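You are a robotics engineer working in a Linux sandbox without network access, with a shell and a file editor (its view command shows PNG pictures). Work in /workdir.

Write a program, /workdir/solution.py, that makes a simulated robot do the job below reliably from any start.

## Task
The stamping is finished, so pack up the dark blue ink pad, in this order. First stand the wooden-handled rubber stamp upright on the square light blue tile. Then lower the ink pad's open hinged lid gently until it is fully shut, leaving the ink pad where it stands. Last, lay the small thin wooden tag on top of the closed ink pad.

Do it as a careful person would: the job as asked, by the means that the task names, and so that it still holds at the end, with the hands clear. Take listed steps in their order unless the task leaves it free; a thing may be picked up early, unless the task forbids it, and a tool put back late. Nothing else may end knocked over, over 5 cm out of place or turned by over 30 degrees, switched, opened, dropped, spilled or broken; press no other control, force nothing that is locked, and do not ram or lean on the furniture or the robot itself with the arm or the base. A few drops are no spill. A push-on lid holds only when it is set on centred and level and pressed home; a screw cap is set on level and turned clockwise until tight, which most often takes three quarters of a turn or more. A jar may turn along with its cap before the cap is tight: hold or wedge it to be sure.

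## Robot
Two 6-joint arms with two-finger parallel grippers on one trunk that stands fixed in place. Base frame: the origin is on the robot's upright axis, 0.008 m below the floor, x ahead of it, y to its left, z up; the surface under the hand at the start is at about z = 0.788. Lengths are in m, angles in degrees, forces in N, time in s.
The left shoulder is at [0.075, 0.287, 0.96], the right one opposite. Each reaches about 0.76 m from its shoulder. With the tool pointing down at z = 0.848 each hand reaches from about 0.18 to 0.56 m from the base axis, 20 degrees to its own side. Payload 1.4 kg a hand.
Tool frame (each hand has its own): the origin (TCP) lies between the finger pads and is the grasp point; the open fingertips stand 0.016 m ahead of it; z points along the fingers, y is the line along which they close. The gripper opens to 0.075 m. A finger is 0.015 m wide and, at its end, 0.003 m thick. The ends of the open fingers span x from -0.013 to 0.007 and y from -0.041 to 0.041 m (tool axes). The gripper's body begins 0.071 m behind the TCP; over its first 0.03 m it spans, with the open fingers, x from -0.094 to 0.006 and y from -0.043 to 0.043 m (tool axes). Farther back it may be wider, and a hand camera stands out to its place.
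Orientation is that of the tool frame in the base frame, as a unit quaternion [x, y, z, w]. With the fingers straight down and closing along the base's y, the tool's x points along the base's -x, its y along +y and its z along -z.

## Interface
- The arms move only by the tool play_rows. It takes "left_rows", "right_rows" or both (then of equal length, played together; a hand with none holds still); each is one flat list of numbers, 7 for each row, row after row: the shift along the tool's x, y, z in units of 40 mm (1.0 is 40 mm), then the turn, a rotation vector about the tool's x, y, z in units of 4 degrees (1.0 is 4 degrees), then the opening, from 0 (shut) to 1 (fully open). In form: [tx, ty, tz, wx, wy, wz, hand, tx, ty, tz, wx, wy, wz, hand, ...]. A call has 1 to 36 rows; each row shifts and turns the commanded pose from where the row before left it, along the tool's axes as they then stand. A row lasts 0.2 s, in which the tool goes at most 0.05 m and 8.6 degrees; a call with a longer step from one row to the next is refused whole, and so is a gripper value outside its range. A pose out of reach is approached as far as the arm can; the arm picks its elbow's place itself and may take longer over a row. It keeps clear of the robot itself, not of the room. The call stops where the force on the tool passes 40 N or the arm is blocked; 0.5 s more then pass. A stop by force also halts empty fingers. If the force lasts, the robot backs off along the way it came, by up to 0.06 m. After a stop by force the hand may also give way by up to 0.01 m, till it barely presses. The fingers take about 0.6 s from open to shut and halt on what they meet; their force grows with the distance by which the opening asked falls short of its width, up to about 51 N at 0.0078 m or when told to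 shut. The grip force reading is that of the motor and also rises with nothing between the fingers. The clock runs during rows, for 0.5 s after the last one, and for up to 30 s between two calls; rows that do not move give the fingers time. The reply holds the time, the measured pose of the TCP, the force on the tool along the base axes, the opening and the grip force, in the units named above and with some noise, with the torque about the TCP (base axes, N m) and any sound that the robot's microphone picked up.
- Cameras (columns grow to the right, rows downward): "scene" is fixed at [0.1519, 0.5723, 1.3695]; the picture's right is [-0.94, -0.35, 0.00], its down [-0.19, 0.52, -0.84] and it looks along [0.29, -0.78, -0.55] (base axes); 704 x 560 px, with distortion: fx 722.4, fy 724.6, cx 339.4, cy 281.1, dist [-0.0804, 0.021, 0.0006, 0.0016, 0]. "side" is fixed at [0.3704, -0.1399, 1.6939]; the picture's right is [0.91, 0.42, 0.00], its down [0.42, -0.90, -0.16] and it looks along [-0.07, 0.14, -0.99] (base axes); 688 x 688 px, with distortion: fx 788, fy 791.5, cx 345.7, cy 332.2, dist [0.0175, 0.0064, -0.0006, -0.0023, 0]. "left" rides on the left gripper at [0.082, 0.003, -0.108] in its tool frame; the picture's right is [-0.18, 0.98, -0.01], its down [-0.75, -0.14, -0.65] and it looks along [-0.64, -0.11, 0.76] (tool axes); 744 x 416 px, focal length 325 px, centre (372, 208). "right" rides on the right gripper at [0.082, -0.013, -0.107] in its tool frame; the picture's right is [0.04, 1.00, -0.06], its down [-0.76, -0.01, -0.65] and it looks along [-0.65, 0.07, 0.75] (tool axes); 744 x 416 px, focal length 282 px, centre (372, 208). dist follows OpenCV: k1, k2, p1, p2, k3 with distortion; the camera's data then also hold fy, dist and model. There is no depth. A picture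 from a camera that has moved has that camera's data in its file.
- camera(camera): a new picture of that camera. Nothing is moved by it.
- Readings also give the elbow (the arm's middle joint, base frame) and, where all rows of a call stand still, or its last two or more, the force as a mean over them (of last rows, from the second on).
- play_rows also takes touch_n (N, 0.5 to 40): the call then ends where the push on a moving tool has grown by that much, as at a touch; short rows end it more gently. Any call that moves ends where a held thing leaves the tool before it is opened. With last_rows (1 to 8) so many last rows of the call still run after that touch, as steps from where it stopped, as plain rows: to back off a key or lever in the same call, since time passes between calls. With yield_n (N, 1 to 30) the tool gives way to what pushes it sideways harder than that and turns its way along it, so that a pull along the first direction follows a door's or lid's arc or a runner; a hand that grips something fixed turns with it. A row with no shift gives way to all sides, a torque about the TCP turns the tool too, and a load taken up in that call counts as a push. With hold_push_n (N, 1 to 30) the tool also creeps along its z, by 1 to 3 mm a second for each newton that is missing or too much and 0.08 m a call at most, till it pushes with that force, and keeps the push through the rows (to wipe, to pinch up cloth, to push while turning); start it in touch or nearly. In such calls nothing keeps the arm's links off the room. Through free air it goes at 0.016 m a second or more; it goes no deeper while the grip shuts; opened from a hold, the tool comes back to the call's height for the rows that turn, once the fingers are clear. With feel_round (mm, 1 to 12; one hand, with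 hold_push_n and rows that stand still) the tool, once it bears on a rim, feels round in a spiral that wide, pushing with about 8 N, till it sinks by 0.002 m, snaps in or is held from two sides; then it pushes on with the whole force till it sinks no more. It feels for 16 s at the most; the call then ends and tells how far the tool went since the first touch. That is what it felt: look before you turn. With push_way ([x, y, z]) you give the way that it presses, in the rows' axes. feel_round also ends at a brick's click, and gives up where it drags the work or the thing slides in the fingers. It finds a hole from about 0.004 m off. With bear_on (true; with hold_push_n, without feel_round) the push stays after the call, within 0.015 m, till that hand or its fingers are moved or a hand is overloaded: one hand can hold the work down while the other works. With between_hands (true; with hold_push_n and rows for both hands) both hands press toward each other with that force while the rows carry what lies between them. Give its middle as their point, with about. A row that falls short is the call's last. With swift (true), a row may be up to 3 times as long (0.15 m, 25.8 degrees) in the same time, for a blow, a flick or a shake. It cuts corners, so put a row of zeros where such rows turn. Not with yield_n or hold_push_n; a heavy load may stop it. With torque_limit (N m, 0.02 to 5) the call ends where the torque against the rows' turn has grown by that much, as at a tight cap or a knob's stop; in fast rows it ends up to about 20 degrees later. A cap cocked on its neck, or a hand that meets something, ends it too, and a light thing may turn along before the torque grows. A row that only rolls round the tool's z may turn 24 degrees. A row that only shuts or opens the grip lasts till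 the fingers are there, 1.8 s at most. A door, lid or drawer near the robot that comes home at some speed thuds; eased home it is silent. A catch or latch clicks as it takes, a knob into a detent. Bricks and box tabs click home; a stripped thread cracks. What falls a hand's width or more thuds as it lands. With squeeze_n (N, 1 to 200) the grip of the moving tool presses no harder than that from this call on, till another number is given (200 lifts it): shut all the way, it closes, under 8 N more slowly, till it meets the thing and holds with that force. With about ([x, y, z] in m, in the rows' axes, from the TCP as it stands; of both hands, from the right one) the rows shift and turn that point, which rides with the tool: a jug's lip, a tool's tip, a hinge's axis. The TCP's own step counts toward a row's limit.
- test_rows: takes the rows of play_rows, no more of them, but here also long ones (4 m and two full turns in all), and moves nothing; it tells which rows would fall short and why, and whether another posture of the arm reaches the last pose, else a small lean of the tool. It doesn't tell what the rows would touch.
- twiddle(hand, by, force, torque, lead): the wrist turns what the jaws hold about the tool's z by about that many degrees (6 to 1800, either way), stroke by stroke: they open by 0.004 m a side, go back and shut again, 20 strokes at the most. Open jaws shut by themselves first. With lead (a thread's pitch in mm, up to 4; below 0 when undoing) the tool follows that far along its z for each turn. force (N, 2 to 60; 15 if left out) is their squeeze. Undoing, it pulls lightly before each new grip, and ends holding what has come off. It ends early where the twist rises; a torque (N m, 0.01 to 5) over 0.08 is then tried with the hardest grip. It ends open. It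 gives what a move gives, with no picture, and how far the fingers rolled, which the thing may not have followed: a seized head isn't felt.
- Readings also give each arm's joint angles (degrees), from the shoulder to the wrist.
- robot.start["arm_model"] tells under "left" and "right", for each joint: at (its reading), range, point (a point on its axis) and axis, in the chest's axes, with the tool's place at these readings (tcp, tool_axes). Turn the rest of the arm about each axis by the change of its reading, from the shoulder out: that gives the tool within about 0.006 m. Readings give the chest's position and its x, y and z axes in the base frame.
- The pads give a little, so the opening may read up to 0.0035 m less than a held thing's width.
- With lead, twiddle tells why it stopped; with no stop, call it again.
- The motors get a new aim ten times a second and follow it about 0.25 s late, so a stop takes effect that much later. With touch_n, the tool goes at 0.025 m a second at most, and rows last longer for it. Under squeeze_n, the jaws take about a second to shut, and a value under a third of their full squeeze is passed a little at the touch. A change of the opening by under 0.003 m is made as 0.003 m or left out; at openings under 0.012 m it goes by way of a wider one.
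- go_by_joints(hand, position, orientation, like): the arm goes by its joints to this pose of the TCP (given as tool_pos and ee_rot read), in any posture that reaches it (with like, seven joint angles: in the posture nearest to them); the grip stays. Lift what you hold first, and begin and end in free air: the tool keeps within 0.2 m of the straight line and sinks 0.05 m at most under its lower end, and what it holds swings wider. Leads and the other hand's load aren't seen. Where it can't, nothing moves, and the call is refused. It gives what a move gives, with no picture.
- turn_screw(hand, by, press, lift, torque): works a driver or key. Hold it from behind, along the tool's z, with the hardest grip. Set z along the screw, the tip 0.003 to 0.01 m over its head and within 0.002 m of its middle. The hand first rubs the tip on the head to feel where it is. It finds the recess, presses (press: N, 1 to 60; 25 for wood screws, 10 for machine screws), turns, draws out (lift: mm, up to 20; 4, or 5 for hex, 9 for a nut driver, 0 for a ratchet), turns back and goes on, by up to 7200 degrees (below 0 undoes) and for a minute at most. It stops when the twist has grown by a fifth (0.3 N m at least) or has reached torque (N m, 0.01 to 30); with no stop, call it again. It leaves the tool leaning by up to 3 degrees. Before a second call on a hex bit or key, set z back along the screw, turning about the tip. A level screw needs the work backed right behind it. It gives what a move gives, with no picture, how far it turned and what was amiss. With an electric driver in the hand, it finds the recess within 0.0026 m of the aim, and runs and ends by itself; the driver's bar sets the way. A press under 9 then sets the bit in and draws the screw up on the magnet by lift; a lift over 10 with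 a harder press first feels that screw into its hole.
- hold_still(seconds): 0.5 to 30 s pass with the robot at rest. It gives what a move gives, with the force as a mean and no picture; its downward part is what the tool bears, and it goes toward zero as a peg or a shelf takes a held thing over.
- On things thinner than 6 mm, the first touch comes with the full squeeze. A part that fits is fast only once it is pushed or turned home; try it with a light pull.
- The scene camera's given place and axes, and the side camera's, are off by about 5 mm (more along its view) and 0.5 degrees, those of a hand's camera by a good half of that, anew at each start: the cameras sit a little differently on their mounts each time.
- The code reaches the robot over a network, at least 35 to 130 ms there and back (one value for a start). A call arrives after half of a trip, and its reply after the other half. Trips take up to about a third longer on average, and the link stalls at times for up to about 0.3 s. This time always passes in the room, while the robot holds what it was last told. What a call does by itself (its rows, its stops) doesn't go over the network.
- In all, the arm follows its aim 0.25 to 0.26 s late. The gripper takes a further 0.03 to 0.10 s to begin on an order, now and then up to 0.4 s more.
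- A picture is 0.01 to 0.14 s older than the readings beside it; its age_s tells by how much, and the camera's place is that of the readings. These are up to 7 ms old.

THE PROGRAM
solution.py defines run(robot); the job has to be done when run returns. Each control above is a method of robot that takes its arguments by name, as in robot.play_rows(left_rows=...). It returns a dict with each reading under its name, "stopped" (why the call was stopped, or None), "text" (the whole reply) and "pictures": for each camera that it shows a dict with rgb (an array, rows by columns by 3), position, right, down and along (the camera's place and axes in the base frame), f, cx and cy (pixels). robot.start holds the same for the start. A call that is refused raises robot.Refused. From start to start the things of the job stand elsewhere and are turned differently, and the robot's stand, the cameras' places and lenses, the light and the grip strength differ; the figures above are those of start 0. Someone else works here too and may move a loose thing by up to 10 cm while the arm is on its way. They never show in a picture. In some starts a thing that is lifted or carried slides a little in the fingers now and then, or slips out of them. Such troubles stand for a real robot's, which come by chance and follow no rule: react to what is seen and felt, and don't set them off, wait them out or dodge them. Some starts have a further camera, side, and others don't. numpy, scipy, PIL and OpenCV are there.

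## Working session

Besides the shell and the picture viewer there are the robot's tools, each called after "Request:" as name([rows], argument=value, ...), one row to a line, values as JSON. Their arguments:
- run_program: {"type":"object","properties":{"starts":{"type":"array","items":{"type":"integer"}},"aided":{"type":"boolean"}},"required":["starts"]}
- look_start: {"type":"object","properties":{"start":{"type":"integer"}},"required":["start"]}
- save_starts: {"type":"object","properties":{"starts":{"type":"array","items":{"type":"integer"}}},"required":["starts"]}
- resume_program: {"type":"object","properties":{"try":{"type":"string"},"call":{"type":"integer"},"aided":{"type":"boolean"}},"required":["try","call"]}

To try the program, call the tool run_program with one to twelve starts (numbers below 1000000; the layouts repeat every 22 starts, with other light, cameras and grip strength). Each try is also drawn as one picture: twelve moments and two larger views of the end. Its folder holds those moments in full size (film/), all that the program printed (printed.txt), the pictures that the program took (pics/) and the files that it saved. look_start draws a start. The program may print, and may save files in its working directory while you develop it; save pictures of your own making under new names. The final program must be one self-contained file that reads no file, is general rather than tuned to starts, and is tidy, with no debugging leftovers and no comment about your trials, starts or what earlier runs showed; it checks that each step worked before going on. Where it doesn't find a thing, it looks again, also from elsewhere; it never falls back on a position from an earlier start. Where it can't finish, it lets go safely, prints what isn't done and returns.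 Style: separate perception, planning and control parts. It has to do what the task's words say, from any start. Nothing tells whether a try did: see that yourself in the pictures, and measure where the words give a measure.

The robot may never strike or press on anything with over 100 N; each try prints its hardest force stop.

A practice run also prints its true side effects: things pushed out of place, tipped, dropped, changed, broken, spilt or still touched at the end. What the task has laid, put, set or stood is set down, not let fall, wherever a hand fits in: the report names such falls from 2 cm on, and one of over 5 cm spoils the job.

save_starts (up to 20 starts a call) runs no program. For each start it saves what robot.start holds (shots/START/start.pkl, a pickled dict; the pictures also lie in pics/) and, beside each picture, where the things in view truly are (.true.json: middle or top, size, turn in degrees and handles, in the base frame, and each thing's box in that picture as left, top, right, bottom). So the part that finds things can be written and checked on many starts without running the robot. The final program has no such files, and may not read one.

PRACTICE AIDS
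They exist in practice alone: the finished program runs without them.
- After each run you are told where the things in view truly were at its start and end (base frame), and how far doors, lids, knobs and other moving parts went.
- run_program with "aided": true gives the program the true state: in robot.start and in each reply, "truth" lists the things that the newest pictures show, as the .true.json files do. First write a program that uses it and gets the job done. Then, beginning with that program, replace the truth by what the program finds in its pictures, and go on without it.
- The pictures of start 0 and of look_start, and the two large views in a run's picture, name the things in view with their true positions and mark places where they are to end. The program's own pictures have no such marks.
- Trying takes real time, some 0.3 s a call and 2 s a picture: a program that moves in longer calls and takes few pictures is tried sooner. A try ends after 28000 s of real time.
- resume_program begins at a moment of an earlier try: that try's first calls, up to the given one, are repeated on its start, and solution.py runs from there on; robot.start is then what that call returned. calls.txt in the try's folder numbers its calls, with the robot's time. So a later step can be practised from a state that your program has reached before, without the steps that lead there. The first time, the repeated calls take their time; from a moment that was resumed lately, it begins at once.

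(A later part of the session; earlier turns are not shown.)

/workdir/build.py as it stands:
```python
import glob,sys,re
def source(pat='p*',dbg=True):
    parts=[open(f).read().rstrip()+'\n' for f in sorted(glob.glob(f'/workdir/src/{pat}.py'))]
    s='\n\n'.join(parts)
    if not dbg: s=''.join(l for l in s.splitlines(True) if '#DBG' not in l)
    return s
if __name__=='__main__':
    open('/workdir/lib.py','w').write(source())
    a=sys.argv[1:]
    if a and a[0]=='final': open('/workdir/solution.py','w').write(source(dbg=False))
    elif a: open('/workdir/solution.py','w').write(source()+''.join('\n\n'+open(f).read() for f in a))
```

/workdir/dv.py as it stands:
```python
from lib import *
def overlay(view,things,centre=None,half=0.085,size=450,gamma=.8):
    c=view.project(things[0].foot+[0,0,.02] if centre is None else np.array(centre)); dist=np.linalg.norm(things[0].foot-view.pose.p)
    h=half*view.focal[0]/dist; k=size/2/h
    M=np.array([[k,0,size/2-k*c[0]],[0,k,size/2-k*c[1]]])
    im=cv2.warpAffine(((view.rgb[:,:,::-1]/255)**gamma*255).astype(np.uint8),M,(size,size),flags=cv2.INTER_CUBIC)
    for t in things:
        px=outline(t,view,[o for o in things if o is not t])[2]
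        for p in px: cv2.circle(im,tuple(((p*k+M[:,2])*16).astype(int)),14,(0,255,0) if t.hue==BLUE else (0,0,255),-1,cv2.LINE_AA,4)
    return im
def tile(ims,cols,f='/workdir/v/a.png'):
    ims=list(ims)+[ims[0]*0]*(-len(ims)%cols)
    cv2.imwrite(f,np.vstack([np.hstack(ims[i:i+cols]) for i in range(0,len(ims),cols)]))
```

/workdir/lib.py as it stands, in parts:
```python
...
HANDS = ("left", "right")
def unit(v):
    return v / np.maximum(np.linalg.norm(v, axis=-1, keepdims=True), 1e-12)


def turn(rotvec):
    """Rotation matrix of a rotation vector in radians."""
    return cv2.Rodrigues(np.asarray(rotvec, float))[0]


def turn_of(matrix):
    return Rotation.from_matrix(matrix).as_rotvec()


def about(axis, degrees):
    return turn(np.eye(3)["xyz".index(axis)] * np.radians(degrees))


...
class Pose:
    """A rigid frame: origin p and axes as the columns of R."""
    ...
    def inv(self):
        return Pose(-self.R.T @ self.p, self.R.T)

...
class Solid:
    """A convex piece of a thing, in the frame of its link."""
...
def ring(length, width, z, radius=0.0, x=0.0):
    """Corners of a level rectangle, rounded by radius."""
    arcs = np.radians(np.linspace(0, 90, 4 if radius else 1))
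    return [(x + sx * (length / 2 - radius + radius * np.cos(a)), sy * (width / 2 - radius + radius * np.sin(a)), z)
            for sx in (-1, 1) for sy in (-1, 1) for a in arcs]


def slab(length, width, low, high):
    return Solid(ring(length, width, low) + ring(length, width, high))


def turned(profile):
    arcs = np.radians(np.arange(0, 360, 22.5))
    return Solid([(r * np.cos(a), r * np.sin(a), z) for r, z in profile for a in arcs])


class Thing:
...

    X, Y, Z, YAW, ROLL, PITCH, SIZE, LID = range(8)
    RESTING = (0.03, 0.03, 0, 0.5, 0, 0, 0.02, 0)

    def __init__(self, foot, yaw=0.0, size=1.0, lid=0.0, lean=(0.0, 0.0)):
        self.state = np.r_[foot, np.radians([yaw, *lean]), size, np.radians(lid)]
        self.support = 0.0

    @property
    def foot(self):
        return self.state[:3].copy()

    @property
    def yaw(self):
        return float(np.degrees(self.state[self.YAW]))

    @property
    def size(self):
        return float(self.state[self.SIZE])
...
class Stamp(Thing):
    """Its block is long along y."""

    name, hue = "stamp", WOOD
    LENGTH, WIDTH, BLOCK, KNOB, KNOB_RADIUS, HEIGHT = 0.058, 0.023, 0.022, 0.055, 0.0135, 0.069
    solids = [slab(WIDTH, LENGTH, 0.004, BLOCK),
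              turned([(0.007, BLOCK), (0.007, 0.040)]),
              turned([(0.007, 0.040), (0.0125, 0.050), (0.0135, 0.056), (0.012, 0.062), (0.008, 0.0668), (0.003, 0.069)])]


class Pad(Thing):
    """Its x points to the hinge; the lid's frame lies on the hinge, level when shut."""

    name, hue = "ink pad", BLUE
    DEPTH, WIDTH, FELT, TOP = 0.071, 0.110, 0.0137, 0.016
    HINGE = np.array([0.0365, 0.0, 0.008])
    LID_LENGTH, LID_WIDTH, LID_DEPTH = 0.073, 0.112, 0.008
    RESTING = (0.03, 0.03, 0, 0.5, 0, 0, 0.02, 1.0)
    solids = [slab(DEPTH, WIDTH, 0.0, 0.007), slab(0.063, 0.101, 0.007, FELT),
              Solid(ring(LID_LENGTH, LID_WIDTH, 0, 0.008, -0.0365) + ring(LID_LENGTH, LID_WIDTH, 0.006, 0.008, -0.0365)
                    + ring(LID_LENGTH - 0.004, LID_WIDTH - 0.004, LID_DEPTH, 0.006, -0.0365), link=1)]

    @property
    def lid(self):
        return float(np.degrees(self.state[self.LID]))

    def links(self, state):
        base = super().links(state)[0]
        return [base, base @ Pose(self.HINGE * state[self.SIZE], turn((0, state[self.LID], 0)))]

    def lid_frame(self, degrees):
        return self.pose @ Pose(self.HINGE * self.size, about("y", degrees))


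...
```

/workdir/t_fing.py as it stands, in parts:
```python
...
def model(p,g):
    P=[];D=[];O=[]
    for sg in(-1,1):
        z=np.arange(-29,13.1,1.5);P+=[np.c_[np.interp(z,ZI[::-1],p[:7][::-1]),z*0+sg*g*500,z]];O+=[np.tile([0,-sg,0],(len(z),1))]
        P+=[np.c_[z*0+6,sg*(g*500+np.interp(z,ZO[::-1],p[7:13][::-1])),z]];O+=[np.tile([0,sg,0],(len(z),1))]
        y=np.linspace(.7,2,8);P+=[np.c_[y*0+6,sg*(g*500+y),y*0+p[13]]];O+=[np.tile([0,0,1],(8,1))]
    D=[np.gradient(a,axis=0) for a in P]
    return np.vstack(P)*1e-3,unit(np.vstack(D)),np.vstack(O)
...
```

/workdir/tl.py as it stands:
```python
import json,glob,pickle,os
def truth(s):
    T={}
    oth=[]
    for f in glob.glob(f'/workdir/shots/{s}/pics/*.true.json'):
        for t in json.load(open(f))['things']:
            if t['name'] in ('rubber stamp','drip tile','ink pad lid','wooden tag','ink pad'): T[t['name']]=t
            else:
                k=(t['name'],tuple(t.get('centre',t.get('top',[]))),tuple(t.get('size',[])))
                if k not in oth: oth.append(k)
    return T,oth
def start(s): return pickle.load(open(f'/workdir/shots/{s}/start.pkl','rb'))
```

```bash
cd /workdir; sed -i 's/z\*0+6,/z*0+7,/; s/y\*0+6,/y*0+7,/' t_fing.py; python3 t_fing.py 0.0034
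python3 - <<'E'
f='/workdir/src/p2_shapes.py';s=open(f).read()
a=s.index('    LENGTH, WIDTH, BLOCK, KNOB');b=s.index('\n\nclass Pad')
s=s[:a]+'''    LENGTH, WIDTH, BLOCK, KNOB, KNOB_RADIUS, HEIGHT = 0.058, 0.0255, 0.0175, 0.0555, 0.0134, 0.069
    solids = [slab(WIDTH, LENGTH, 0.004, BLOCK),
              turned([(0.0068, BLOCK), (0.0068, 0.038)]),
              turned([(0.0068, 0.038), (0.0128, 0.051), (0.0134, 0.056), (0.0115, 0.062), (0.009, 0.0665), (0.003, HEIGHT)])]
'''+s[b:]
a=s.index('    DEPTH, WIDTH, FELT');b=s.index('\n    @property\n    def lid(')
s=s[:a]+'''    DEPTH, WIDTH, FELT, TOP = 0.070, 0.109, 0.0137, 0.0157
    HINGE = np.array([0.0366, 0.0, 0.008])
    LID_LENGTH, LID_DEPTH = 0.0716, 0.0077
    RESTING = (0.03, 0.03, 0, 0.5, 0, 0, 0.02, 1.0)
    solids = [slab(DEPTH, WIDTH, 0.0, 0.0078), slab(0.063, 0.101, 0.007, FELT),
              Solid(ring(DEPTH, WIDTH, 0.0003, 0.0096, -HINGE[0]) + ring(DEPTH, WIDTH, 0.0057, 0.0096, -HINGE[0])
                    + ring(DEPTH - 0.004, WIDTH - 0.004, LID_DEPTH, 0.0076, -HINGE[0]), link=1)]
'''+s[b:]
open(f,'w').write(s)
E
cat > src/p0b_chain.py <<'E'
def angle_about(axis, a, b):
    """Signed angle that turns a onto b, both seen along the axis."""
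    return np.arctan2(axis @ np.cross(a, b), a @ b - (a @ axis) * (b @ axis))


class Chain:
    """One arm: a yaw joint, three parallel pitch joints, then a wrist of two crossing axes."""

    USED = [0, 1, 3, 4, 5, 6]

    def __init__(self, model, chest):
        self.at = np.radians(model["at"])[self.USED]
        self.range = np.radians(model["range"])[self.USED]
        self.points = chest @ np.array(model["point"])[self.USED]
        self.axes = unit(np.array(model["axis"])[self.USED] @ chest.R.T)
        self.tool = chest @ Pose(model["tcp"], Rotation.from_matrix(np.transpose(model["tool_axes"])).as_matrix())
        self.wrist = self.points[5] + self.axes[5] * ((self.points[4] - self.points[5]) @ self.axes[5])
        self.upper, self.fore = np.diff(self.points[1:4], axis=0)

    def motions(self, angles):
        total, each = Pose(), []
        for point, axis, change in zip(self.points, self.axes, angles - self.at):
            R = turn(axis * change)
            total = total @ Pose(point - R @ point, R)
            each.append(total)
        return each

    def forward(self, angles):
        return self.motions(angles)[-1] @ self.tool

    def skeleton(self, angles):
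        """Shoulder, elbow, first wrist joint and wrist centre."""
        m = self.motions(angles)
        return np.array([m[1] @ self.points[1], m[2] @ self.points[2], m[3] @ self.points[3], m[5] @ self.wrist])

    def inverse(self, pose):
        """Joint angles for a tool pose, and the length by which the arm could still stretch."""
        yaw_axis, pitch, _, _, bend, roll = self.axes
        motion = pose @ self.tool.inv()
        wrist = motion @ self.wrist - self.points[0]
        yaw = angle_about(yaw_axis, self.wrist - self.points[0], wrist)
        back = turn(-yaw * yaw_axis)
        pointing = back @ motion.R @ roll
        sideways = np.arcsin(np.clip(pitch @ pointing, -1, 1)) - np.arcsin(pitch @ roll)
        sideways *= np.sign(pitch @ np.cross(bend, roll))
        tilt = angle_about(pitch, roll, pointing)
        spin = turn_of(turn(-sideways * bend) @ turn(-tilt * pitch) @ back @ motion.R) @ roll
        span = back @ wrist + self.points[0] + turn(tilt * pitch) @ (self.points[3] - self.wrist) - self.points[1]
        a, b, c = np.linalg.norm([self.upper, self.fore, span], axis=1)
        elbow = np.arccos(np.clip((c * c - a * a - b * b) / (2 * a * b), -1, 1)) - angle_about(pitch, self.upper, self.fore)
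        shoulder = angle_about(pitch, self.upper + turn(elbow * pitch) @ self.fore, span)
        return self.at + [yaw, shoulder, elbow, tilt - shoulder - elbow, sideways, spin], a + b - c

    def slack(self, pose):
        """Room to the nearest limit of reach or joints in m; a joint's degree counts as 1.5 mm."""
        angles, stretch = self.inverse(pose)
        room = np.minimum(angles - self.range[:, 0], self.range[:, 1] - angles).min()
        return min(stretch, np.degrees(room) * 0.0015)
E
cat > e1.py <<'E'
import pickle,time
DOWN=np.diag([-1.,1,-1])
def ori(yaw,tilt,roll=0): return about('z',yaw)@about('y',-tilt)@DOWN@about('z',roll)
LOG=[]
class A:
    def __init__(s,robot,h):
        s.r=robot;s.h=h;s.last=robot.start;s.c=s.meas();s.g=1
        s.ch=Chain(robot.start['arm_model'][h],Pose(robot.start['chest position']))
    def meas(s): return Pose(s.last[s.h+'_tool_pos'],Rotation.from_quat(s.last[s.h+'_ee_rot']).as_matrix())
    def go(s,P,step=.03,**kw):
        w=turn_of(s.c.R.T@P.R)
        n=int(max(1,np.ceil(np.linalg.norm(P.p-s.c.p)/step),np.ceil(np.degrees(np.linalg.norm(w))/7)))
        rows=[];Rc=s.c.R
        for i in range(n):
            rows+=list(Rc.T@(P.p-s.c.p)/n/.04)+list(np.degrees(w)/n/4)+[s.g]
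            Rc=Rc@turn(w/n)
        s.last=s.r.play_rows(**{s.h+'_rows':[float(x) for x in rows]},**kw)
        s.c=P
        LOG.append(('move',s.h,P.p,P.R,s.last))
        ex=[l for l in s.last['text'].split('\n') if not l.startswith(('t:','left_','right_','left joints','right joints'))]
        if ex: print(len(LOG),ex)
    def shot(s): LOG.append(('shot',s.h,s.last,s.r.camera(camera=s.h)))
def run(robot):
    LOG.append(robot.start)
    l=A(robot,'left');a=A(robot,'right')
    l.go(Pose([.24,.33,1.03],ori(10,0)));l.shot()
    rng=np.random.default_rng(1)
    for p,o in [([.40,-.1,.92],(0,0)),([.45,-.05,.93],(0,40)),([.66,-.1,.93],(0,55)),([.45,-.1,.93],(80,0)),([.45,-.1,.93],(-60,0)),([.6,-.1,.93],(15,45,80)),([.33,-.2,.88],(15,10))]:
        P=Pose(p,ori(*o));a.go(P);a.shot()
        q=a.ch.inverse(P)[0]
        for k in range(8):
            q=q*.7+.3*a.ch.inverse(P)[0]+np.radians(rng.normal(size=6)*1.0)
            a.go(a.ch.forward(q),step=.006)
        a.shot()
    pickle.dump(LOG,open('log.pkl','wb'))
E
python3 build.py e1.py; python3 -c "
from lib import *
from tl import *
d=start(0)
for h in HANDS:
  c=Chain(d['arm_model'][h],Pose(d['chest position']))
  for i in range(3):
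    q=c.at+np.random.normal(size=6)*.4
    print(np.degrees(c.inverse(c.forward(q))[0]-q).round(3))
"
```

```text
[-13.76 -19.4  -24.57 -29.5  -34.57 -39.67 -43.48   2.04   3.1    4.5    6.33  10.48  14.66  17.  ] 0.13660001977666641 0.2813685293753305 [ 0.92  0.39 -0.17 -0.89  1.28 -0.83] [2.63 1.71 2.6  4.1  3.19 3.44]
[ 0.001  0.001 -0.002  0.002 -0.     0.001]
[ 0.001 -0.     0.001 -0.001  0.     0.001]
[-0.002 -0.    -0.    -0.     0.    -0.002]
[ 0.002  0.    -0.     0.    -0.002  0.002]
[ 0.002  0.001  0.    -0.001  0.002  0.001]
[ 0.001 -0.001  0.003 -0.001 -0.     0.001]
```

Request:
run_program(starts=[0,1,4], aided=true)

```text
start 0: the program ran to its end; ended at 80 s after 79 calls; force stops 0; side effects: none; picture: runs/004_start0/film.png
truly, at the start (base frame, m): rubber stamp middle [0.495, 0.007, 0.837], turned -83.0 degrees; drip tile middle [0.337, -0.086, 0.791], turned 54.0 degrees; ink pad lid middle [0.511, 0.009, 0.833], turned to 90.7 degrees (shut 0.0, open 180.0); wooden tag middle [0.335, 0.065, 0.79], turned 175.0 degrees; ink pad middle [0.469, 0.004, 0.795], turned -83.0 degrees; short jute-wrapped can middle [0.579, 0.104, 0.821], turned -88.0 degrees; button middle [0.536, -0.248, 0.79], turned 60.0 degrees; button middle [0.516, -0.287, 0.79], turned 161.0 degrees; button middle [0.582, -0.181, 0.79], turned -2.0 degrees; button middle [0.591, -0.254, 0.79], turned 33.0 degrees; button middle [0.63, -0.147, 0.79], turned -98.0 degrees
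truly, at the end (base frame, m): rubber stamp middle [0.495, 0.007, 0.837], turned -83.0 degrees; drip tile middle [0.337, -0.086, 0.791], turned 54.0 degrees; ink pad lid middle [0.511, 0.009, 0.833], turned to 90.7 degrees (shut 0.0, open 180.0); wooden tag middle [0.335, 0.065, 0.79], turned 175.0 degrees; ink pad middle [0.469, 0.004, 0.795], turned -83.0 degrees; button middle [0.582, -0.181, 0.79], turned -2.0 degrees; button middle [0.536, -0.248, 0.79], turned 60.0 degrees; button middle [0.63, -0.147, 0.79], turned -98.0 degrees; button middle [0.516, -0.287, 0.79], turned 161.0 degrees; button middle [0.591, -0.254, 0.79], turned 33.0 degrees; short jute-wrapped can middle [0.579, 0.104, 0.821], turned -88.0 degrees; wide blue brush middle [0.469, 0.487, 0.795], turned -96.0 degrees; tall jute-wrapped can middle [0.675, 0.161, 0.843], turned -31.0 degrees; hot glue gun middle [0.679, -0.365, 0.841], turned 97.0 degrees; thin red brush middle [0.52, 0.453, 0.792], turned -84.0 degrees; red paint cap middle [0.57, 0.436, 0.794], turned -56.0 degrees
truly, parts that move: ink pad lid turns from 0 (shut) to 180 (open) degrees: 90.7 at the start, 90.7 to 90.7 on the way, 90.7 at the end; glue gun trigger turns from 0 (shut) to 24 (open) degrees: -0 at the start, -0 to -0 on the way, -0 at the end; loaded hot glue stick slides from 0 (shut) to 46 (open) mm: 0 at the start, 0 to 0 on the way, 0 at the end
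 0.0002, 0.9599]', 'chest axes: [[1.0, 0.0, 0.0], [0.0, 1.0, 0.0], [0.0, 0.0, 1.0]]']
61 ['chest position: [0.0001, 0.0002, 0.9599]', 'chest axes: [[1.0, 0.0, 0.0], [0.0, 1.0, 0.0], [0.0, 0.0, 1.0]]']
62 ['chest position: [0.0001, 0.0002, 0.9599]', 'chest axes: [[1.0, 0.0, 0.0], [0.0, 1.0, 0.0], [0.0, 0.0, 1.0]]']
63 ['right hand out of reach, approached as far as the arm can: row 2 (row 2: joint 4 at its end (1 is at the shoulder); short by 0.005 m and 1.0 degrees)', 'chest position: [0.0001, 0.0002, 0.9599]', 'chest axes: [[1.0, 0.0, 0.0], [0.0, 1.0, 0.0], [0.0, 0.0, 1.0]]']
64 ['chest position: [0.0001, 0.0002, 0.9599]', 'chest axes: [[1.0, 0.0, 0.0], [0.0, 1.0, 0.0], [0.0, 0.0, 1.0]]']
65 ['chest position: [0.0001, 0.0002, 0.9599]', 'chest axes: [[1.0, 0.0, 0.0], [0.0, 1.0, 0.0], [0.0, 0.0, 1.0]]']
66 ['chest position: [0.0001, 0.0002, 0.9599]', 'chest axes: [[1.0, 0.0, 0.0], [0.0, 1.0, 0.0], [0.0, 0.0, 1.0]]']
67 ['chest position: [0.0001, 0.0002, 0.9599]', 'chest axes: [[1.0, 0.0, 0.0], [0.0, 1.0, 0.0], [0.0, 0.0, 1.0]]']
68 ['chest position: [0.0001, 0.0002, 0.9599]', 'chest axes: [[1.0, 0.0, 0.0], [0.0, 1.0, 0.0], [0.0, 0.0, 1.0]]']
70 ['right hand out of reach, approached as far as the arm can: row 1 (row 1: joint 4 at its end (1 is at the shoulder); short by 0.013 m and 3.0 degrees)', 'chest position: [0.0001, 0.0002, 0.9599]', 'chest axes: [[1.0, 0.0, 0.0], [0.0, 1.0, 0.0], [0.0, 0.0, 1.0]]']
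72 ['right hand out of reach, approached as far as the arm can: row 2 (row 2: joint 4 at its end (1 is at the shoulder); short by 0.005 m and 1.0 degrees)', 'chest position: [0.0001, 0.0002, 0.9599]', 'chest axes: [[1.0, 0.0, 0.0], [0.0, 1.0, 0.0], [0.0, 0.0, 1.0]]']
73 ['chest position: [0.0001, 0.0002, 0.9599]', 'chest axes: [[1.0, 0.0, 0.0], [0.0, 1.0, 0.0], [0.0, 0.0, 1.0]]']
74 ['chest position: [0.0001, 0.0002, 0.9599]', 'chest axes: [[1.0, 0.0, 0.0], [0.0, 1.0, 0.0], [0.0, 0.0, 1.0]]']
75 ['chest position: [0.0001, 0.0002, 0.9599]', 'chest axes: [[1.0, 0.0, 0.0], [0.0, 1.0, 0.0], [0.0, 0.0, 1.0]]']
76 ['chest position: [0.0001, 0.0002, 0.9599]', 'chest axes: [[1.0, 0.0, 0.0], [0.0, 1.0, 0.0], [0.0, 0.0, 1.0]]']
77 ['chest position: [0.0001, 0.0002, 0.9599]', 'chest axes: [[1.0, 0.0, 0.0], [0.0, 1.0, 0.0], [0.0, 0.0, 1.0]]']
78 ['chest position: [0.0001, 0.0002, 0.9599]', 'chest axes: [[1.0, 0.0, 0.0], [0.0, 1.0, 0.0], [0.0, 0.0, 1.0]]']
79 ['chest position: [0.0001, 0.0002, 0.9599]', 'chest axes: [[1.0, 0.0, 0.0], [0.0, 1.0, 0.0], [0.0, 0.0, 1.0]]']

start 1: the program ran to its end; ended at 73 s after 79 calls; force stops 0; side effects: none; picture: runs/004_start1/film.png
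truly, at the start (base frame, m): rubber stamp middle [0.54, -0.109, 0.829], turned -97.0 degrees; drip tile middle [0.356, -0.157, 0.784], turned 34.0 degrees; ink pad lid middle [0.556, -0.111, 0.825], turned to 90.7 degrees (shut 0.0, open 180.0); wooden tag middle [0.41, 0.026, 0.782], turned -63.0 degrees; ink pad middle [0.514, -0.106, 0.788], turned -97.0 degrees; button middle [0.513, -0.353, 0.783], turned 94.0 degrees; button middle [0.595, -0.25, 0.783], turned -109.0 degrees; button middle [0.565, -0.347, 0.783], turned -56.0 degrees; crayon middle [0.511, -0.455, 0.785], turned -145.0 degrees; button middle [0.582, -0.39, 0.783], turned -30.0 degrees; button middle [0.567, -0.412, 0.783], turned 107.0 degrees; tall jute-wrapped can middle [0.661, 0.012, 0.836], turned -75.0 degrees
truly, at the end (base frame, m): rubber stamp middle [0.54, -0.109, 0.829], turned -97.0 degrees; drip tile middle [0.356, -0.157, 0.784], turned 34.0 degrees; ink pad lid middle [0.556, -0.111, 0.825], turned to 90.7 degrees (shut 0.0, open 180.0); wooden tag middle [0.41, 0.026, 0.782], turned -63.0 degrees; ink pad middle [0.514, -0.106, 0.788], turned -97.0 degrees; tall jute-wrapped can middle [0.661, 0.012, 0.836], turned -75.0 degrees; button middle [0.595, -0.25, 0.783], turned -109.0 degrees; button middle [0.513, -0.353, 0.783], turned 94.0 degrees; short jute-wrapped can middle [0.744, -0.039, 0.815], turned -65.0 degrees; button middle [0.565, -0.347, 0.783], turned -56.0 degrees; button middle [0.582, -0.39, 0.783], turned -30.0 degrees; button middle [0.567, -0.412, 0.783], turned 107.0 degrees; crayon middle [0.511, -0.455, 0.785], turned -145.0 degrees; wide blue brush middle [0.61, 0.321, 0.787], turned -85.0 degrees
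truly, parts that move: ink pad lid turns from 0 (shut) to 180 (open) degrees: 90.7 at the start, 90.7 to 90.7 on the way, 90.7 at the end; glue gun trigger turns from 0 (shut) to 24 (open) degrees: -0 at the start, -0 to -0 on the way, -0 at the end
0, 0.9601]', 'chest axes: [[1.0, 0.0, 0.0], [0.0, 1.0, 0.0], [0.0, 0.0, 1.0]]']
62 ['chest position: [0.0001, -0.0, 0.9601]', 'chest axes: [[1.0, 0.0, 0.0], [0.0, 1.0, 0.0], [0.0, 0.0, 1.0]]']
63 ['right hand out of reach, approached as far as the arm can: row 2 (row 2: joint 4 at its end (1 is at the shoulder); short by 0.005 m and 1.0 degrees)', 'chest position: [0.0001, -0.0, 0.9601]', 'chest axes: [[1.0, 0.0, 0.0], [0.0, 1.0, 0.0], [0.0, 0.0, 1.0]]']
64 ['chest position: [0.0001, -0.0, 0.9601]', 'chest axes: [[1.0, 0.0, 0.0], [0.0, 1.0, 0.0], [0.0, 0.0, 1.0]]']
65 ['chest position: [0.0001, -0.0, 0.9601]', 'chest axes: [[1.0, 0.0, 0.0], [0.0, 1.0, 0.0], [0.0, 0.0, 1.0]]']
66 ['right hand out of reach, approached as far as the arm can: row 1 (row 1: joint 4 at its end (1 is at the shoulder); short by 0.006 m and 2.0 degrees)', 'chest position: [0.0001, -0.0, 0.9601]', 'chest axes: [[1.0, 0.0, 0.0], [0.0, 1.0, 0.0], [0.0, 0.0, 1.0]]']
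67 ['chest position: [0.0001, -0.0, 0.9601]', 'chest axes: [[1.0, 0.0, 0.0], [0.0, 1.0, 0.0], [0.0, 0.0, 1.0]]']
68 ['chest position: [0.0001, -0.0, 0.9601]', 'chest axes: [[1.0, 0.0, 0.0], [0.0, 1.0, 0.0], [0.0, 0.0, 1.0]]']
70 ['right hand out of reach, approached as far as the arm can: row 1 (row 1: joint 4 at its end (1 is at the shoulder); short by 0.008 m and 2.0 degrees)', 'chest position: [0.0001, -0.0, 0.9601]', 'chest axes: [[1.0, 0.0, 0.0], [0.0, 1.0, 0.0], [0.0, 0.0, 1.0]]']
72 ['right hand out of reach, approached as far as the arm can: row 2 (row 2: joint 4 at its end (1 is at the shoulder); short by 0.006 m and 1.0 degrees)', 'chest position: [0.0001, -0.0, 0.9601]', 'chest axes: [[1.0, 0.0, 0.0], [0.0, 1.0, 0.0], [0.0, 0.0, 1.0]]']
73 ['chest position: [0.0001, -0.0, 0.9601]', 'chest axes: [[1.0, 0.0, 0.0], [0.0, 1.0, 0.0], [0.0, 0.0, 1.0]]']
74 ['chest position: [0.0001, -0.0, 0.9601]', 'chest axes: [[1.0, 0.0, 0.0], [0.0, 1.0, 0.0], [0.0, 0.0, 1.0]]']
75 ['chest position: [0.0001, -0.0, 0.9601]', 'chest axes: [[1.0, 0.0, 0.0], [0.0, 1.0, 0.0], [0.0, 0.0, 1.0]]']
76 ['chest position: [0.0001, -0.0, 0.9601]', 'chest axes: [[1.0, 0.0, 0.0], [0.0, 1.0, 0.0], [0.0, 0.0, 1.0]]']
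77 ['chest position: [0.0001, -0.0, 0.9601]', 'chest axes: [[1.0, 0.0, 0.0], [0.0, 1.0, 0.0], [0.0, 0.0, 1.0]]']
78 ['chest position: [0.0001, -0.0, 0.9601]', 'chest axes: [[1.0, 0.0, 0.0], [0.0, 1.0, 0.0], [0.0, 0.0, 1.0]]']
79 ['chest position: [0.0001, -0.0, 0.9601]', 'chest axes: [[1.0, 0.0, 0.0], [0.0, 1.0, 0.0], [0.0, 0.0, 1.0]]']

start 4: the program ran to its end; ended at 73 s after 79 calls; force stops 0; side effects: none; picture: runs/004_start4/film.png
truly, at the start (base frame, m): rubber stamp middle [0.489, -0.027, 0.83], turned -84.0 degrees; drip tile middle [0.388, -0.201, 0.785], turned -116.0 degrees; ink pad lid middle [0.535, -0.022, 0.784], turned to 180.0 degrees (shut 0.0, open 180.0); wooden tag middle [0.454, 0.151, 0.783], turned -5.0 degrees; ink pad middle [0.462, -0.029, 0.789], turned -84.0 degrees; button middle [0.505, -0.216, 0.783], turned -41.0 degrees; button middle [0.531, -0.207, 0.783], turned 17.0 degrees; short jute-wrapped can middle [0.597, 0.107, 0.815], turned -139.0 degrees; button middle [0.525, -0.294, 0.783], turned 125.0 degrees; button middle [0.562, -0.235, 0.783], turned 68.0 degrees; wide blue brush middle [0.486, 0.373, 0.788], turned -68.0 degrees
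truly, at the end (base frame, m): rubber stamp middle [0.489, -0.027, 0.83], turned -84.0 degrees; drip tile middle [0.388, -0.201, 0.785], turned -116.0 degrees; ink pad lid middle [0.535, -0.022, 0.784], turned to 180.0 degrees (shut 0.0, open 180.0); wooden tag middle [0.454, 0.151, 0.783], turned -5.0 degrees; ink pad middle [0.462, -0.029, 0.789], turned -84.0 degrees; button middle [0.505, -0.216, 0.783], turned -41.0 degrees; button middle [0.531, -0.207, 0.783], turned 17.0 degrees; button middle [0.562, -0.235, 0.783], turned 68.0 degrees; short jute-wrapped can middle [0.597, 0.107, 0.815], turned -139.0 degrees; button middle [0.525, -0.294, 0.783], turned 125.0 degrees; button middle [0.622, -0.294, 0.783], turned -8.0 degrees; tall jute-wrapped can middle [0.667, 0.136, 0.836], turned -76.0 degrees; wide blue brush middle [0.486, 0.373, 0.788], turned -68.0 degrees; crayon middle [0.513, -0.389, 0.786], turned -63.0 degrees; thin red brush middle [0.516, 0.412, 0.785], turned -74.0 degrees; hot glue gun middle [0.618, -0.43, 0.834], turned 41.0 degrees
truly, parts that move: ink pad lid turns from 0 (shut) to 180 (open) degrees: 180 at the start, 180 to 180 on the way, 180 at the end
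y 0.021 m and 6.0 degrees)', 'chest position: [0.0001, 0.0, 0.9601]', 'chest axes: [[1.0, 0.0, 0.0], [0.0, 1.0, 0.0], [0.0, 0.0, 1.0]]']
61 ['chest position: [0.0001, 0.0, 0.9601]', 'chest axes: [[1.0, 0.0, 0.0], [0.0, 1.0, 0.0], [0.0, 0.0, 1.0]]']
62 ['chest position: [0.0001, 0.0, 0.9601]', 'chest axes: [[1.0, 0.0, 0.0], [0.0, 1.0, 0.0], [0.0, 0.0, 1.0]]']
63 ['chest position: [0.0001, 0.0, 0.9601]', 'chest axes: [[1.0, 0.0, 0.0], [0.0, 1.0, 0.0], [0.0, 0.0, 1.0]]']
64 ['right hand out of reach, approached as far as the arm can: row 1 (row 1: joint 4 at its end (1 is at the shoulder); short by 0.004 m and 1.0 degrees)', 'chest position: [0.0001, 0.0, 0.9601]', 'chest axes: [[1.0, 0.0, 0.0], [0.0, 1.0, 0.0], [0.0, 0.0, 1.0]]']
65 ['chest position: [0.0001, 0.0, 0.9601]', 'chest axes: [[1.0, 0.0, 0.0], [0.0, 1.0, 0.0], [0.0, 0.0, 1.0]]']
66 ['chest position: [0.0001, 0.0, 0.9601]', 'chest axes: [[1.0, 0.0, 0.0], [0.0, 1.0, 0.0], [0.0, 0.0, 1.0]]']
67 ['chest position: [0.0001, 0.0, 0.9601]', 'chest axes: [[1.0, 0.0, 0.0], [0.0, 1.0, 0.0], [0.0, 0.0, 1.0]]']
68 ['chest position: [0.0001, 0.0, 0.9601]', 'chest axes: [[1.0, 0.0, 0.0], [0.0, 1.0, 0.0], [0.0, 0.0, 1.0]]']
70 ['right hand out of reach, approached as far as the arm can: row 1 (row 1: joint 4 at its end (1 is at the shoulder); short by 0.011 m and 3.0 degrees)', 'chest position: [0.0001, 0.0, 0.9601]', 'chest axes: [[1.0, 0.0, 0.0], [0.0, 1.0, 0.0], [0.0, 0.0, 1.0]]']
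72 ['right hand out of reach, approached as far as the arm can: row 2 (row 2: joint 4 at its end (1 is at the shoulder); short by 0.005 m and 1.0 degrees)', 'chest position: [0.0001, 0.0, 0.9601]', 'chest axes: [[1.0, 0.0, 0.0], [0.0, 1.0, 0.0], [0.0, 0.0, 1.0]]']
73 ['chest position: [0.0001, 0.0, 0.9601]', 'chest axes: [[1.0, 0.0, 0.0], [0.0, 1.0, 0.0], [0.0, 0.0, 1.0]]']
74 ['chest position: [0.0001, 0.0, 0.9601]', 'chest axes: [[1.0, 0.0, 0.0], [0.0, 1.0, 0.0], [0.0, 0.0, 1.0]]']
75 ['chest position: [0.0001, 0.0, 0.9601]', 'chest axes: [[1.0, 0.0, 0.0], [0.0, 1.0, 0.0], [0.0, 0.0, 1.0]]']
76 ['chest position: [0.0001, 0.0, 0.9601]', 'chest axes: [[1.0, 0.0, 0.0], [0.0, 1.0, 0.0], [0.0, 0.0, 1.0]]']
77 ['chest position: [0.0001, 0.0, 0.9601]', 'chest axes: [[1.0, 0.0, 0.0], [0.0, 1.0, 0.0], [0.0, 0.0, 1.0]]']
78 ['chest position: [0.0001, 0.0, 0.9601]', 'chest axes: [[1.0, 0.0, 0.0], [0.0, 1.0, 0.0], [0.0, 0.0, 1.0]]']
79 ['chest position: [0.0001, 0.0, 0.9601]', 'chest axes: [[1.0, 0.0, 0.0], [0.0, 1.0, 0.0], [0.0, 0.0, 1.0]]']
```

```bash
cd /workdir; cat > t_j.py <<'E'
from dv import *
import pickle,sys
np.set_printoptions(precision=1,suppress=True,linewidth=200)
L=pickle.load(open(sys.argv[1]+'/log.pkl','rb'));d=L[0]
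ch=Chain(d['arm_model']['right'],Pose(d['chest position']))
qp=ch.at
for i,e in enumerate(L[1:int(sys.argv[2])]):
    if e[0]!='move' or e[1]!='right': continue
    q,st=ch.inverse(Pose(e[2],e[3]));r=e[4]
    qm=np.radians(r['right_joint angles'])[ch.USED]
    print(i,np.degrees(qm).round(0),'dq',np.degrees(q-qp),'err',np.degrees(qm-q),'fk',(ch.forward(qm).p-r['right_tool_pos'])*1e3,[k[11:23] for k in r if 'hand' in k]);qp=q
E
python3 t_j.py runs/004_start1 50
```

```text
2 [27. 37. 69. 74. 90. 27.] dq [  1.   28.9 -17.1 -10.6  -0.3   1. ] err [-0.3 -0.8  0.5  0.1  0.1 -0.4] fk [-0. -0.  0.] []
4 [28. 38. 68. 73. 91. 28.] dq [ 0.3  0.8  0.3 -1.3  0.9  0.4] err [-0.3 -0.7 -0.3  0.4 -0.1 -0.2] fk [-0.3  0.1  0.4] []
5 [27. 38. 68. 74. 91. 28.] dq [-0.6  0.3  0.3  0.7 -0.2  0.4] err [ 0.1 -0.6 -0.4 -0.   0.  -0.4] fk [ 0.1 -0.5 -0.1] []
6 [27. 38. 68. 74. 91. 28.] dq [-0.6 -0.5 -0.7  0.8 -0.2 -0.6] err [ 0.2 -0.2  0.2 -0.   0.2  0.2] fk [ 0.5 -0.2  0.4] []
7 [26. 38. 68. 74. 92. 29.] dq [-0.5 -0.5  0.  -0.3  1.1  0.9] err [ 0.3  0.3  0.2  0.  -0.1 -0.2] fk [ 0.3 -0.1 -0. ] []
8 [24. 37. 68. 74. 91. 28.] dq [-2.3 -1.9 -0.2 -0.4 -0.3 -0.1] err [ 0.2  1.1 -0.1  0.4  0.  -0.2] fk [ 0.3 -0.1  0.2] []
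9 [27. 36. 68. 76. 92. 29.] dq [ 3.2 -0.6 -0.3  2.2  0.2  0.3] err [-0.2  0.6  0.2 -0.2  0.1 -0.1] fk [-0.3 -0.  -0.1] []
10 [27. 35. 68. 75. 90. 28.] dq [-0.4 -0.9  0.3 -0.4 -1.7 -1.1] err [-0.1  0.8 -0.1 -0.1  0.4  0.1] fk [ 0.1 -0.1  0.4] []
11 [27. 35. 68. 75. 90. 28.] dq [ 0.2  0.  -0.  -0.3  0.1 -0.6] err [-0.2  0.7 -0.1  0.2  0.4  0.3] fk [0.3 0.1 0.5] []
13 [ 38.  22.  95.  30. 113.  31.] dq [ 11.4 -12.7  27.4 -45.6  23.5   3.9] err [-0.2  0.7 -0.3  0.3 -0.1 -0.1] fk [ 0.7 -0.3  0.6] []
15 [ 39.  22.  96.  29. 114.  31.] dq [ 0.6  0.9  0.3 -0.8  0.7 -0.5] err [-0.3 -0.1 -0.1  0.3 -0.2  0. ] fk [ 0.5 -0.   0.7] []
16 [ 40.  22.  96.  29. 113.  31.] dq [ 0.7 -1.3  0.8  0.2 -1.5 -0.2] err [-0.1  0.9 -0.2  0.1  0.5  0.1] fk [0.1 0.  0.4] []
17 [ 39.  22.  96.  28. 113.  30.] dq [-0.3  0.4 -1.3 -0.9  0.4 -0.3] err [0.1 0.4 0.5 0.4 0.1 0.2] fk [0.1 0.1 0.5] []
18 [ 39.  22.  94.  29. 114.  30.] dq [-0.1  0.8 -1.6  0.7  1.3 -0. ] err [ 0.  -0.3  0.6 -0.2 -0.5  0.1] fk [ 0.  -0.  -0.1] []
19 [ 38.  22.  94.  30. 114.  29.] dq [-1.1  0.5  0.8  1.1 -0.6 -1.2] err [ 0.1 -0.8  0.  -0.2  0.1  0.2] fk [ 0.2  0.1 -0.1] []
20 [ 38.  22.  95.  30. 112.  29.] dq [-0.1 -0.8  1.1  0.1 -1.7 -0.6] err [ 0.   0.  -0.2 -0.1  0.3  0.2] fk [ 0.7 -0.   0. ] []
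21 [ 39.  22.  95.  30. 113.  29.] dq [ 1.   0.5 -0.7 -0.1  0.9  1.3] err [-0.4 -0.5  0.2  0.2 -0.3 -0.6] fk [ 0.7 -0.2  0.3] []
22 [ 39.  22.  95.  30. 114.  28.] dq [ 0.7 -0.   0.1 -0.3  1.2 -1.8] err [-0.3 -0.6  0.1  0.4 -0.2  0.1] fk [0.4 0.1 0.6] []
24 [ 22.  47.  63.  16. 108.  13.] dq [-17.4  26.2 -33.5 -12.6  -6.1 -14.7] err [ 0.3 -1.4  1.5 -0.5  0.3  0.1] fk [ 0.1 -0.3 -0.1] []
26 [ 22.  48.  61.  17. 108.  14.] dq [-0.1  0.  -1.4  0.3 -0.6  0.9] err [ 0.2 -1.1  1.2 -0.6  0.4 -0.5] fk [-0.1 -0.2 -0.6] []
27 [ 22.  48.  62.  17. 107.  13.] dq [-0.1  0.7  1.6  0.3 -0.7 -1.8] err [ 0.2 -1.1  0.1 -0.5  0.4  0.3] fk [ 0.2 -0.2  0.2] []
28 [ 23.  49.  61.  18. 107.  13.] dq [ 1.8 -0.3 -0.8 -0.   0.2  1.1] err [-0.4 -0.4  0.2  0.2 -0.1 -0.6] fk [ 0.2 -0.6 -0.1] []
29 [ 23.  49.  60.  18. 106.  14.] dq [-0.4 -0.1 -0.6  0.3 -0.7  0.6] err [-0.1 -0.4 -0.2  0.4  0.1 -0.5] fk [-0.   0.   0.2] []
30 [ 24.  48.  59.  18. 109.  13.] dq [ 1.2 -1.6 -2.1  0.4  3.1 -1.2] err [-0.5  1.   0.5  0.1 -0.5  0.2] fk [0.  0.1 0.2] []
31 [ 23.  48.  58.  18. 109.  13.] dq [-1.9  1.   0.1 -0.9 -0.7  0.7] err [ 0.3  0.1  0.2  0.2  0.2 -0.2] fk [-0.   0.5  0.2] []
32 [ 22.  48.  58.  17. 108.  13.] dq [-0.5  0.4  0.8 -1.  -0.5 -1. ] err [ 0.1 -0.3 -0.6  0.2 -0.   0.2] fk [ 0.4 -0.1  0.8] []
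33 [ 22.  48.  59.  17. 108.  13.] dq [ 0.  -1.1 -0.4  1.6 -0.1  0.2] err [ 0.   0.7  0.  -0.6  0.   0. ] fk [ 0.  -0.2  0.2] []
35 [ 31.  48.  48.  84.  90. -48.] dq [  9.3   0.3 -10.5  65.9 -18.1 -61.1] err [-0.3 -0.5  0.   0.  -0.2  0.2] fk [-0.  -0.2  0.2] []
37 [ 32.  48.  48.  84.  90. -49.] dq [ 0.5 -0.4 -0.2  0.4  0.3 -1.2] err [-0.3 -0.1  0.2 -0.4 -0.2  0.3] fk [0.4 0.1 0.1] []
38 [ 32.  47.  47.  84.  90. -48.] dq [ 0.7 -0.5 -1.  -1.  -0.5  2. ] err [-0.2  0.3  0.3  0.2  0.3 -0.6] fk [0.3 0.3 0.1] []
39 [ 31.  47.  46.  83.  91. -48.] dq [-1.5  0.4 -1.8  0.2  1.  -0.5] err [ 0.2 -0.2  0.7 -0.1 -0.2 -0.2] fk [-0.  -0.1  0.1] []
40 [ 31.  48.  47.  84.  92. -48.] dq [-0.5  0.4  1.6  0.8  1.7  0.1] err [ 0.2 -0.4  0.1  0.3 -0.3 -0.3] fk [-0.2 -0.1  0.6] []
41 [ 30.  48.  47.  84.  92. -48.] dq [-0.3 -0.1  0.3 -0.  -0.8  0. ] err [ 0.1 -0.3  0.1 -0.1  0.3 -0.3] fk [ 0.2 -0.1  0.4] []
42 [ 29.  48.  47.  83.  92. -47.] dq [-1.3  0.9 -0.3 -1.3  0.1  1.2] err [ 0.2 -0.8  0.3 -0.1  0.1 -0.5] fk [-0.2  0.1  0.1] []
43 [ 30.  48.  47.  86.  92. -48.] dq [ 1.2 -0.  -0.5  3.1  0.3 -1.6] err [-0.3 -0.5  0.5 -0.2  0.   0.1] fk [ 0.1 -0.3 -0.3] []
44 [ 30.  48.  46.  86.  92. -48.] dq [-0.4 -0.1 -1.  -0.5 -1.1  1.2] err [-0.1 -0.4  0.5  0.1  0.6 -0.4] fk [-0.  -0.3  0.6] []
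46 [ 28.  52.  40.  88.  91. -22.] dq [ -8.3  -8.3  16.3  -7.4  -1.1 128.8] err [   6.7   11.3  -22.     9.4    1.2 -103.8] fk [ 0.1 -0.  -0.1] ['out of reach']
48 [ 28.  51.  40.  88.  89. -22.] dq [ 1.  -2.7  0.  -1.6  1.1  0.2] err [   5.6   13.9  -21.3   11.2   -1.7 -104.1] fk [-0.   0.4 -0.2] ['out of reach']
```

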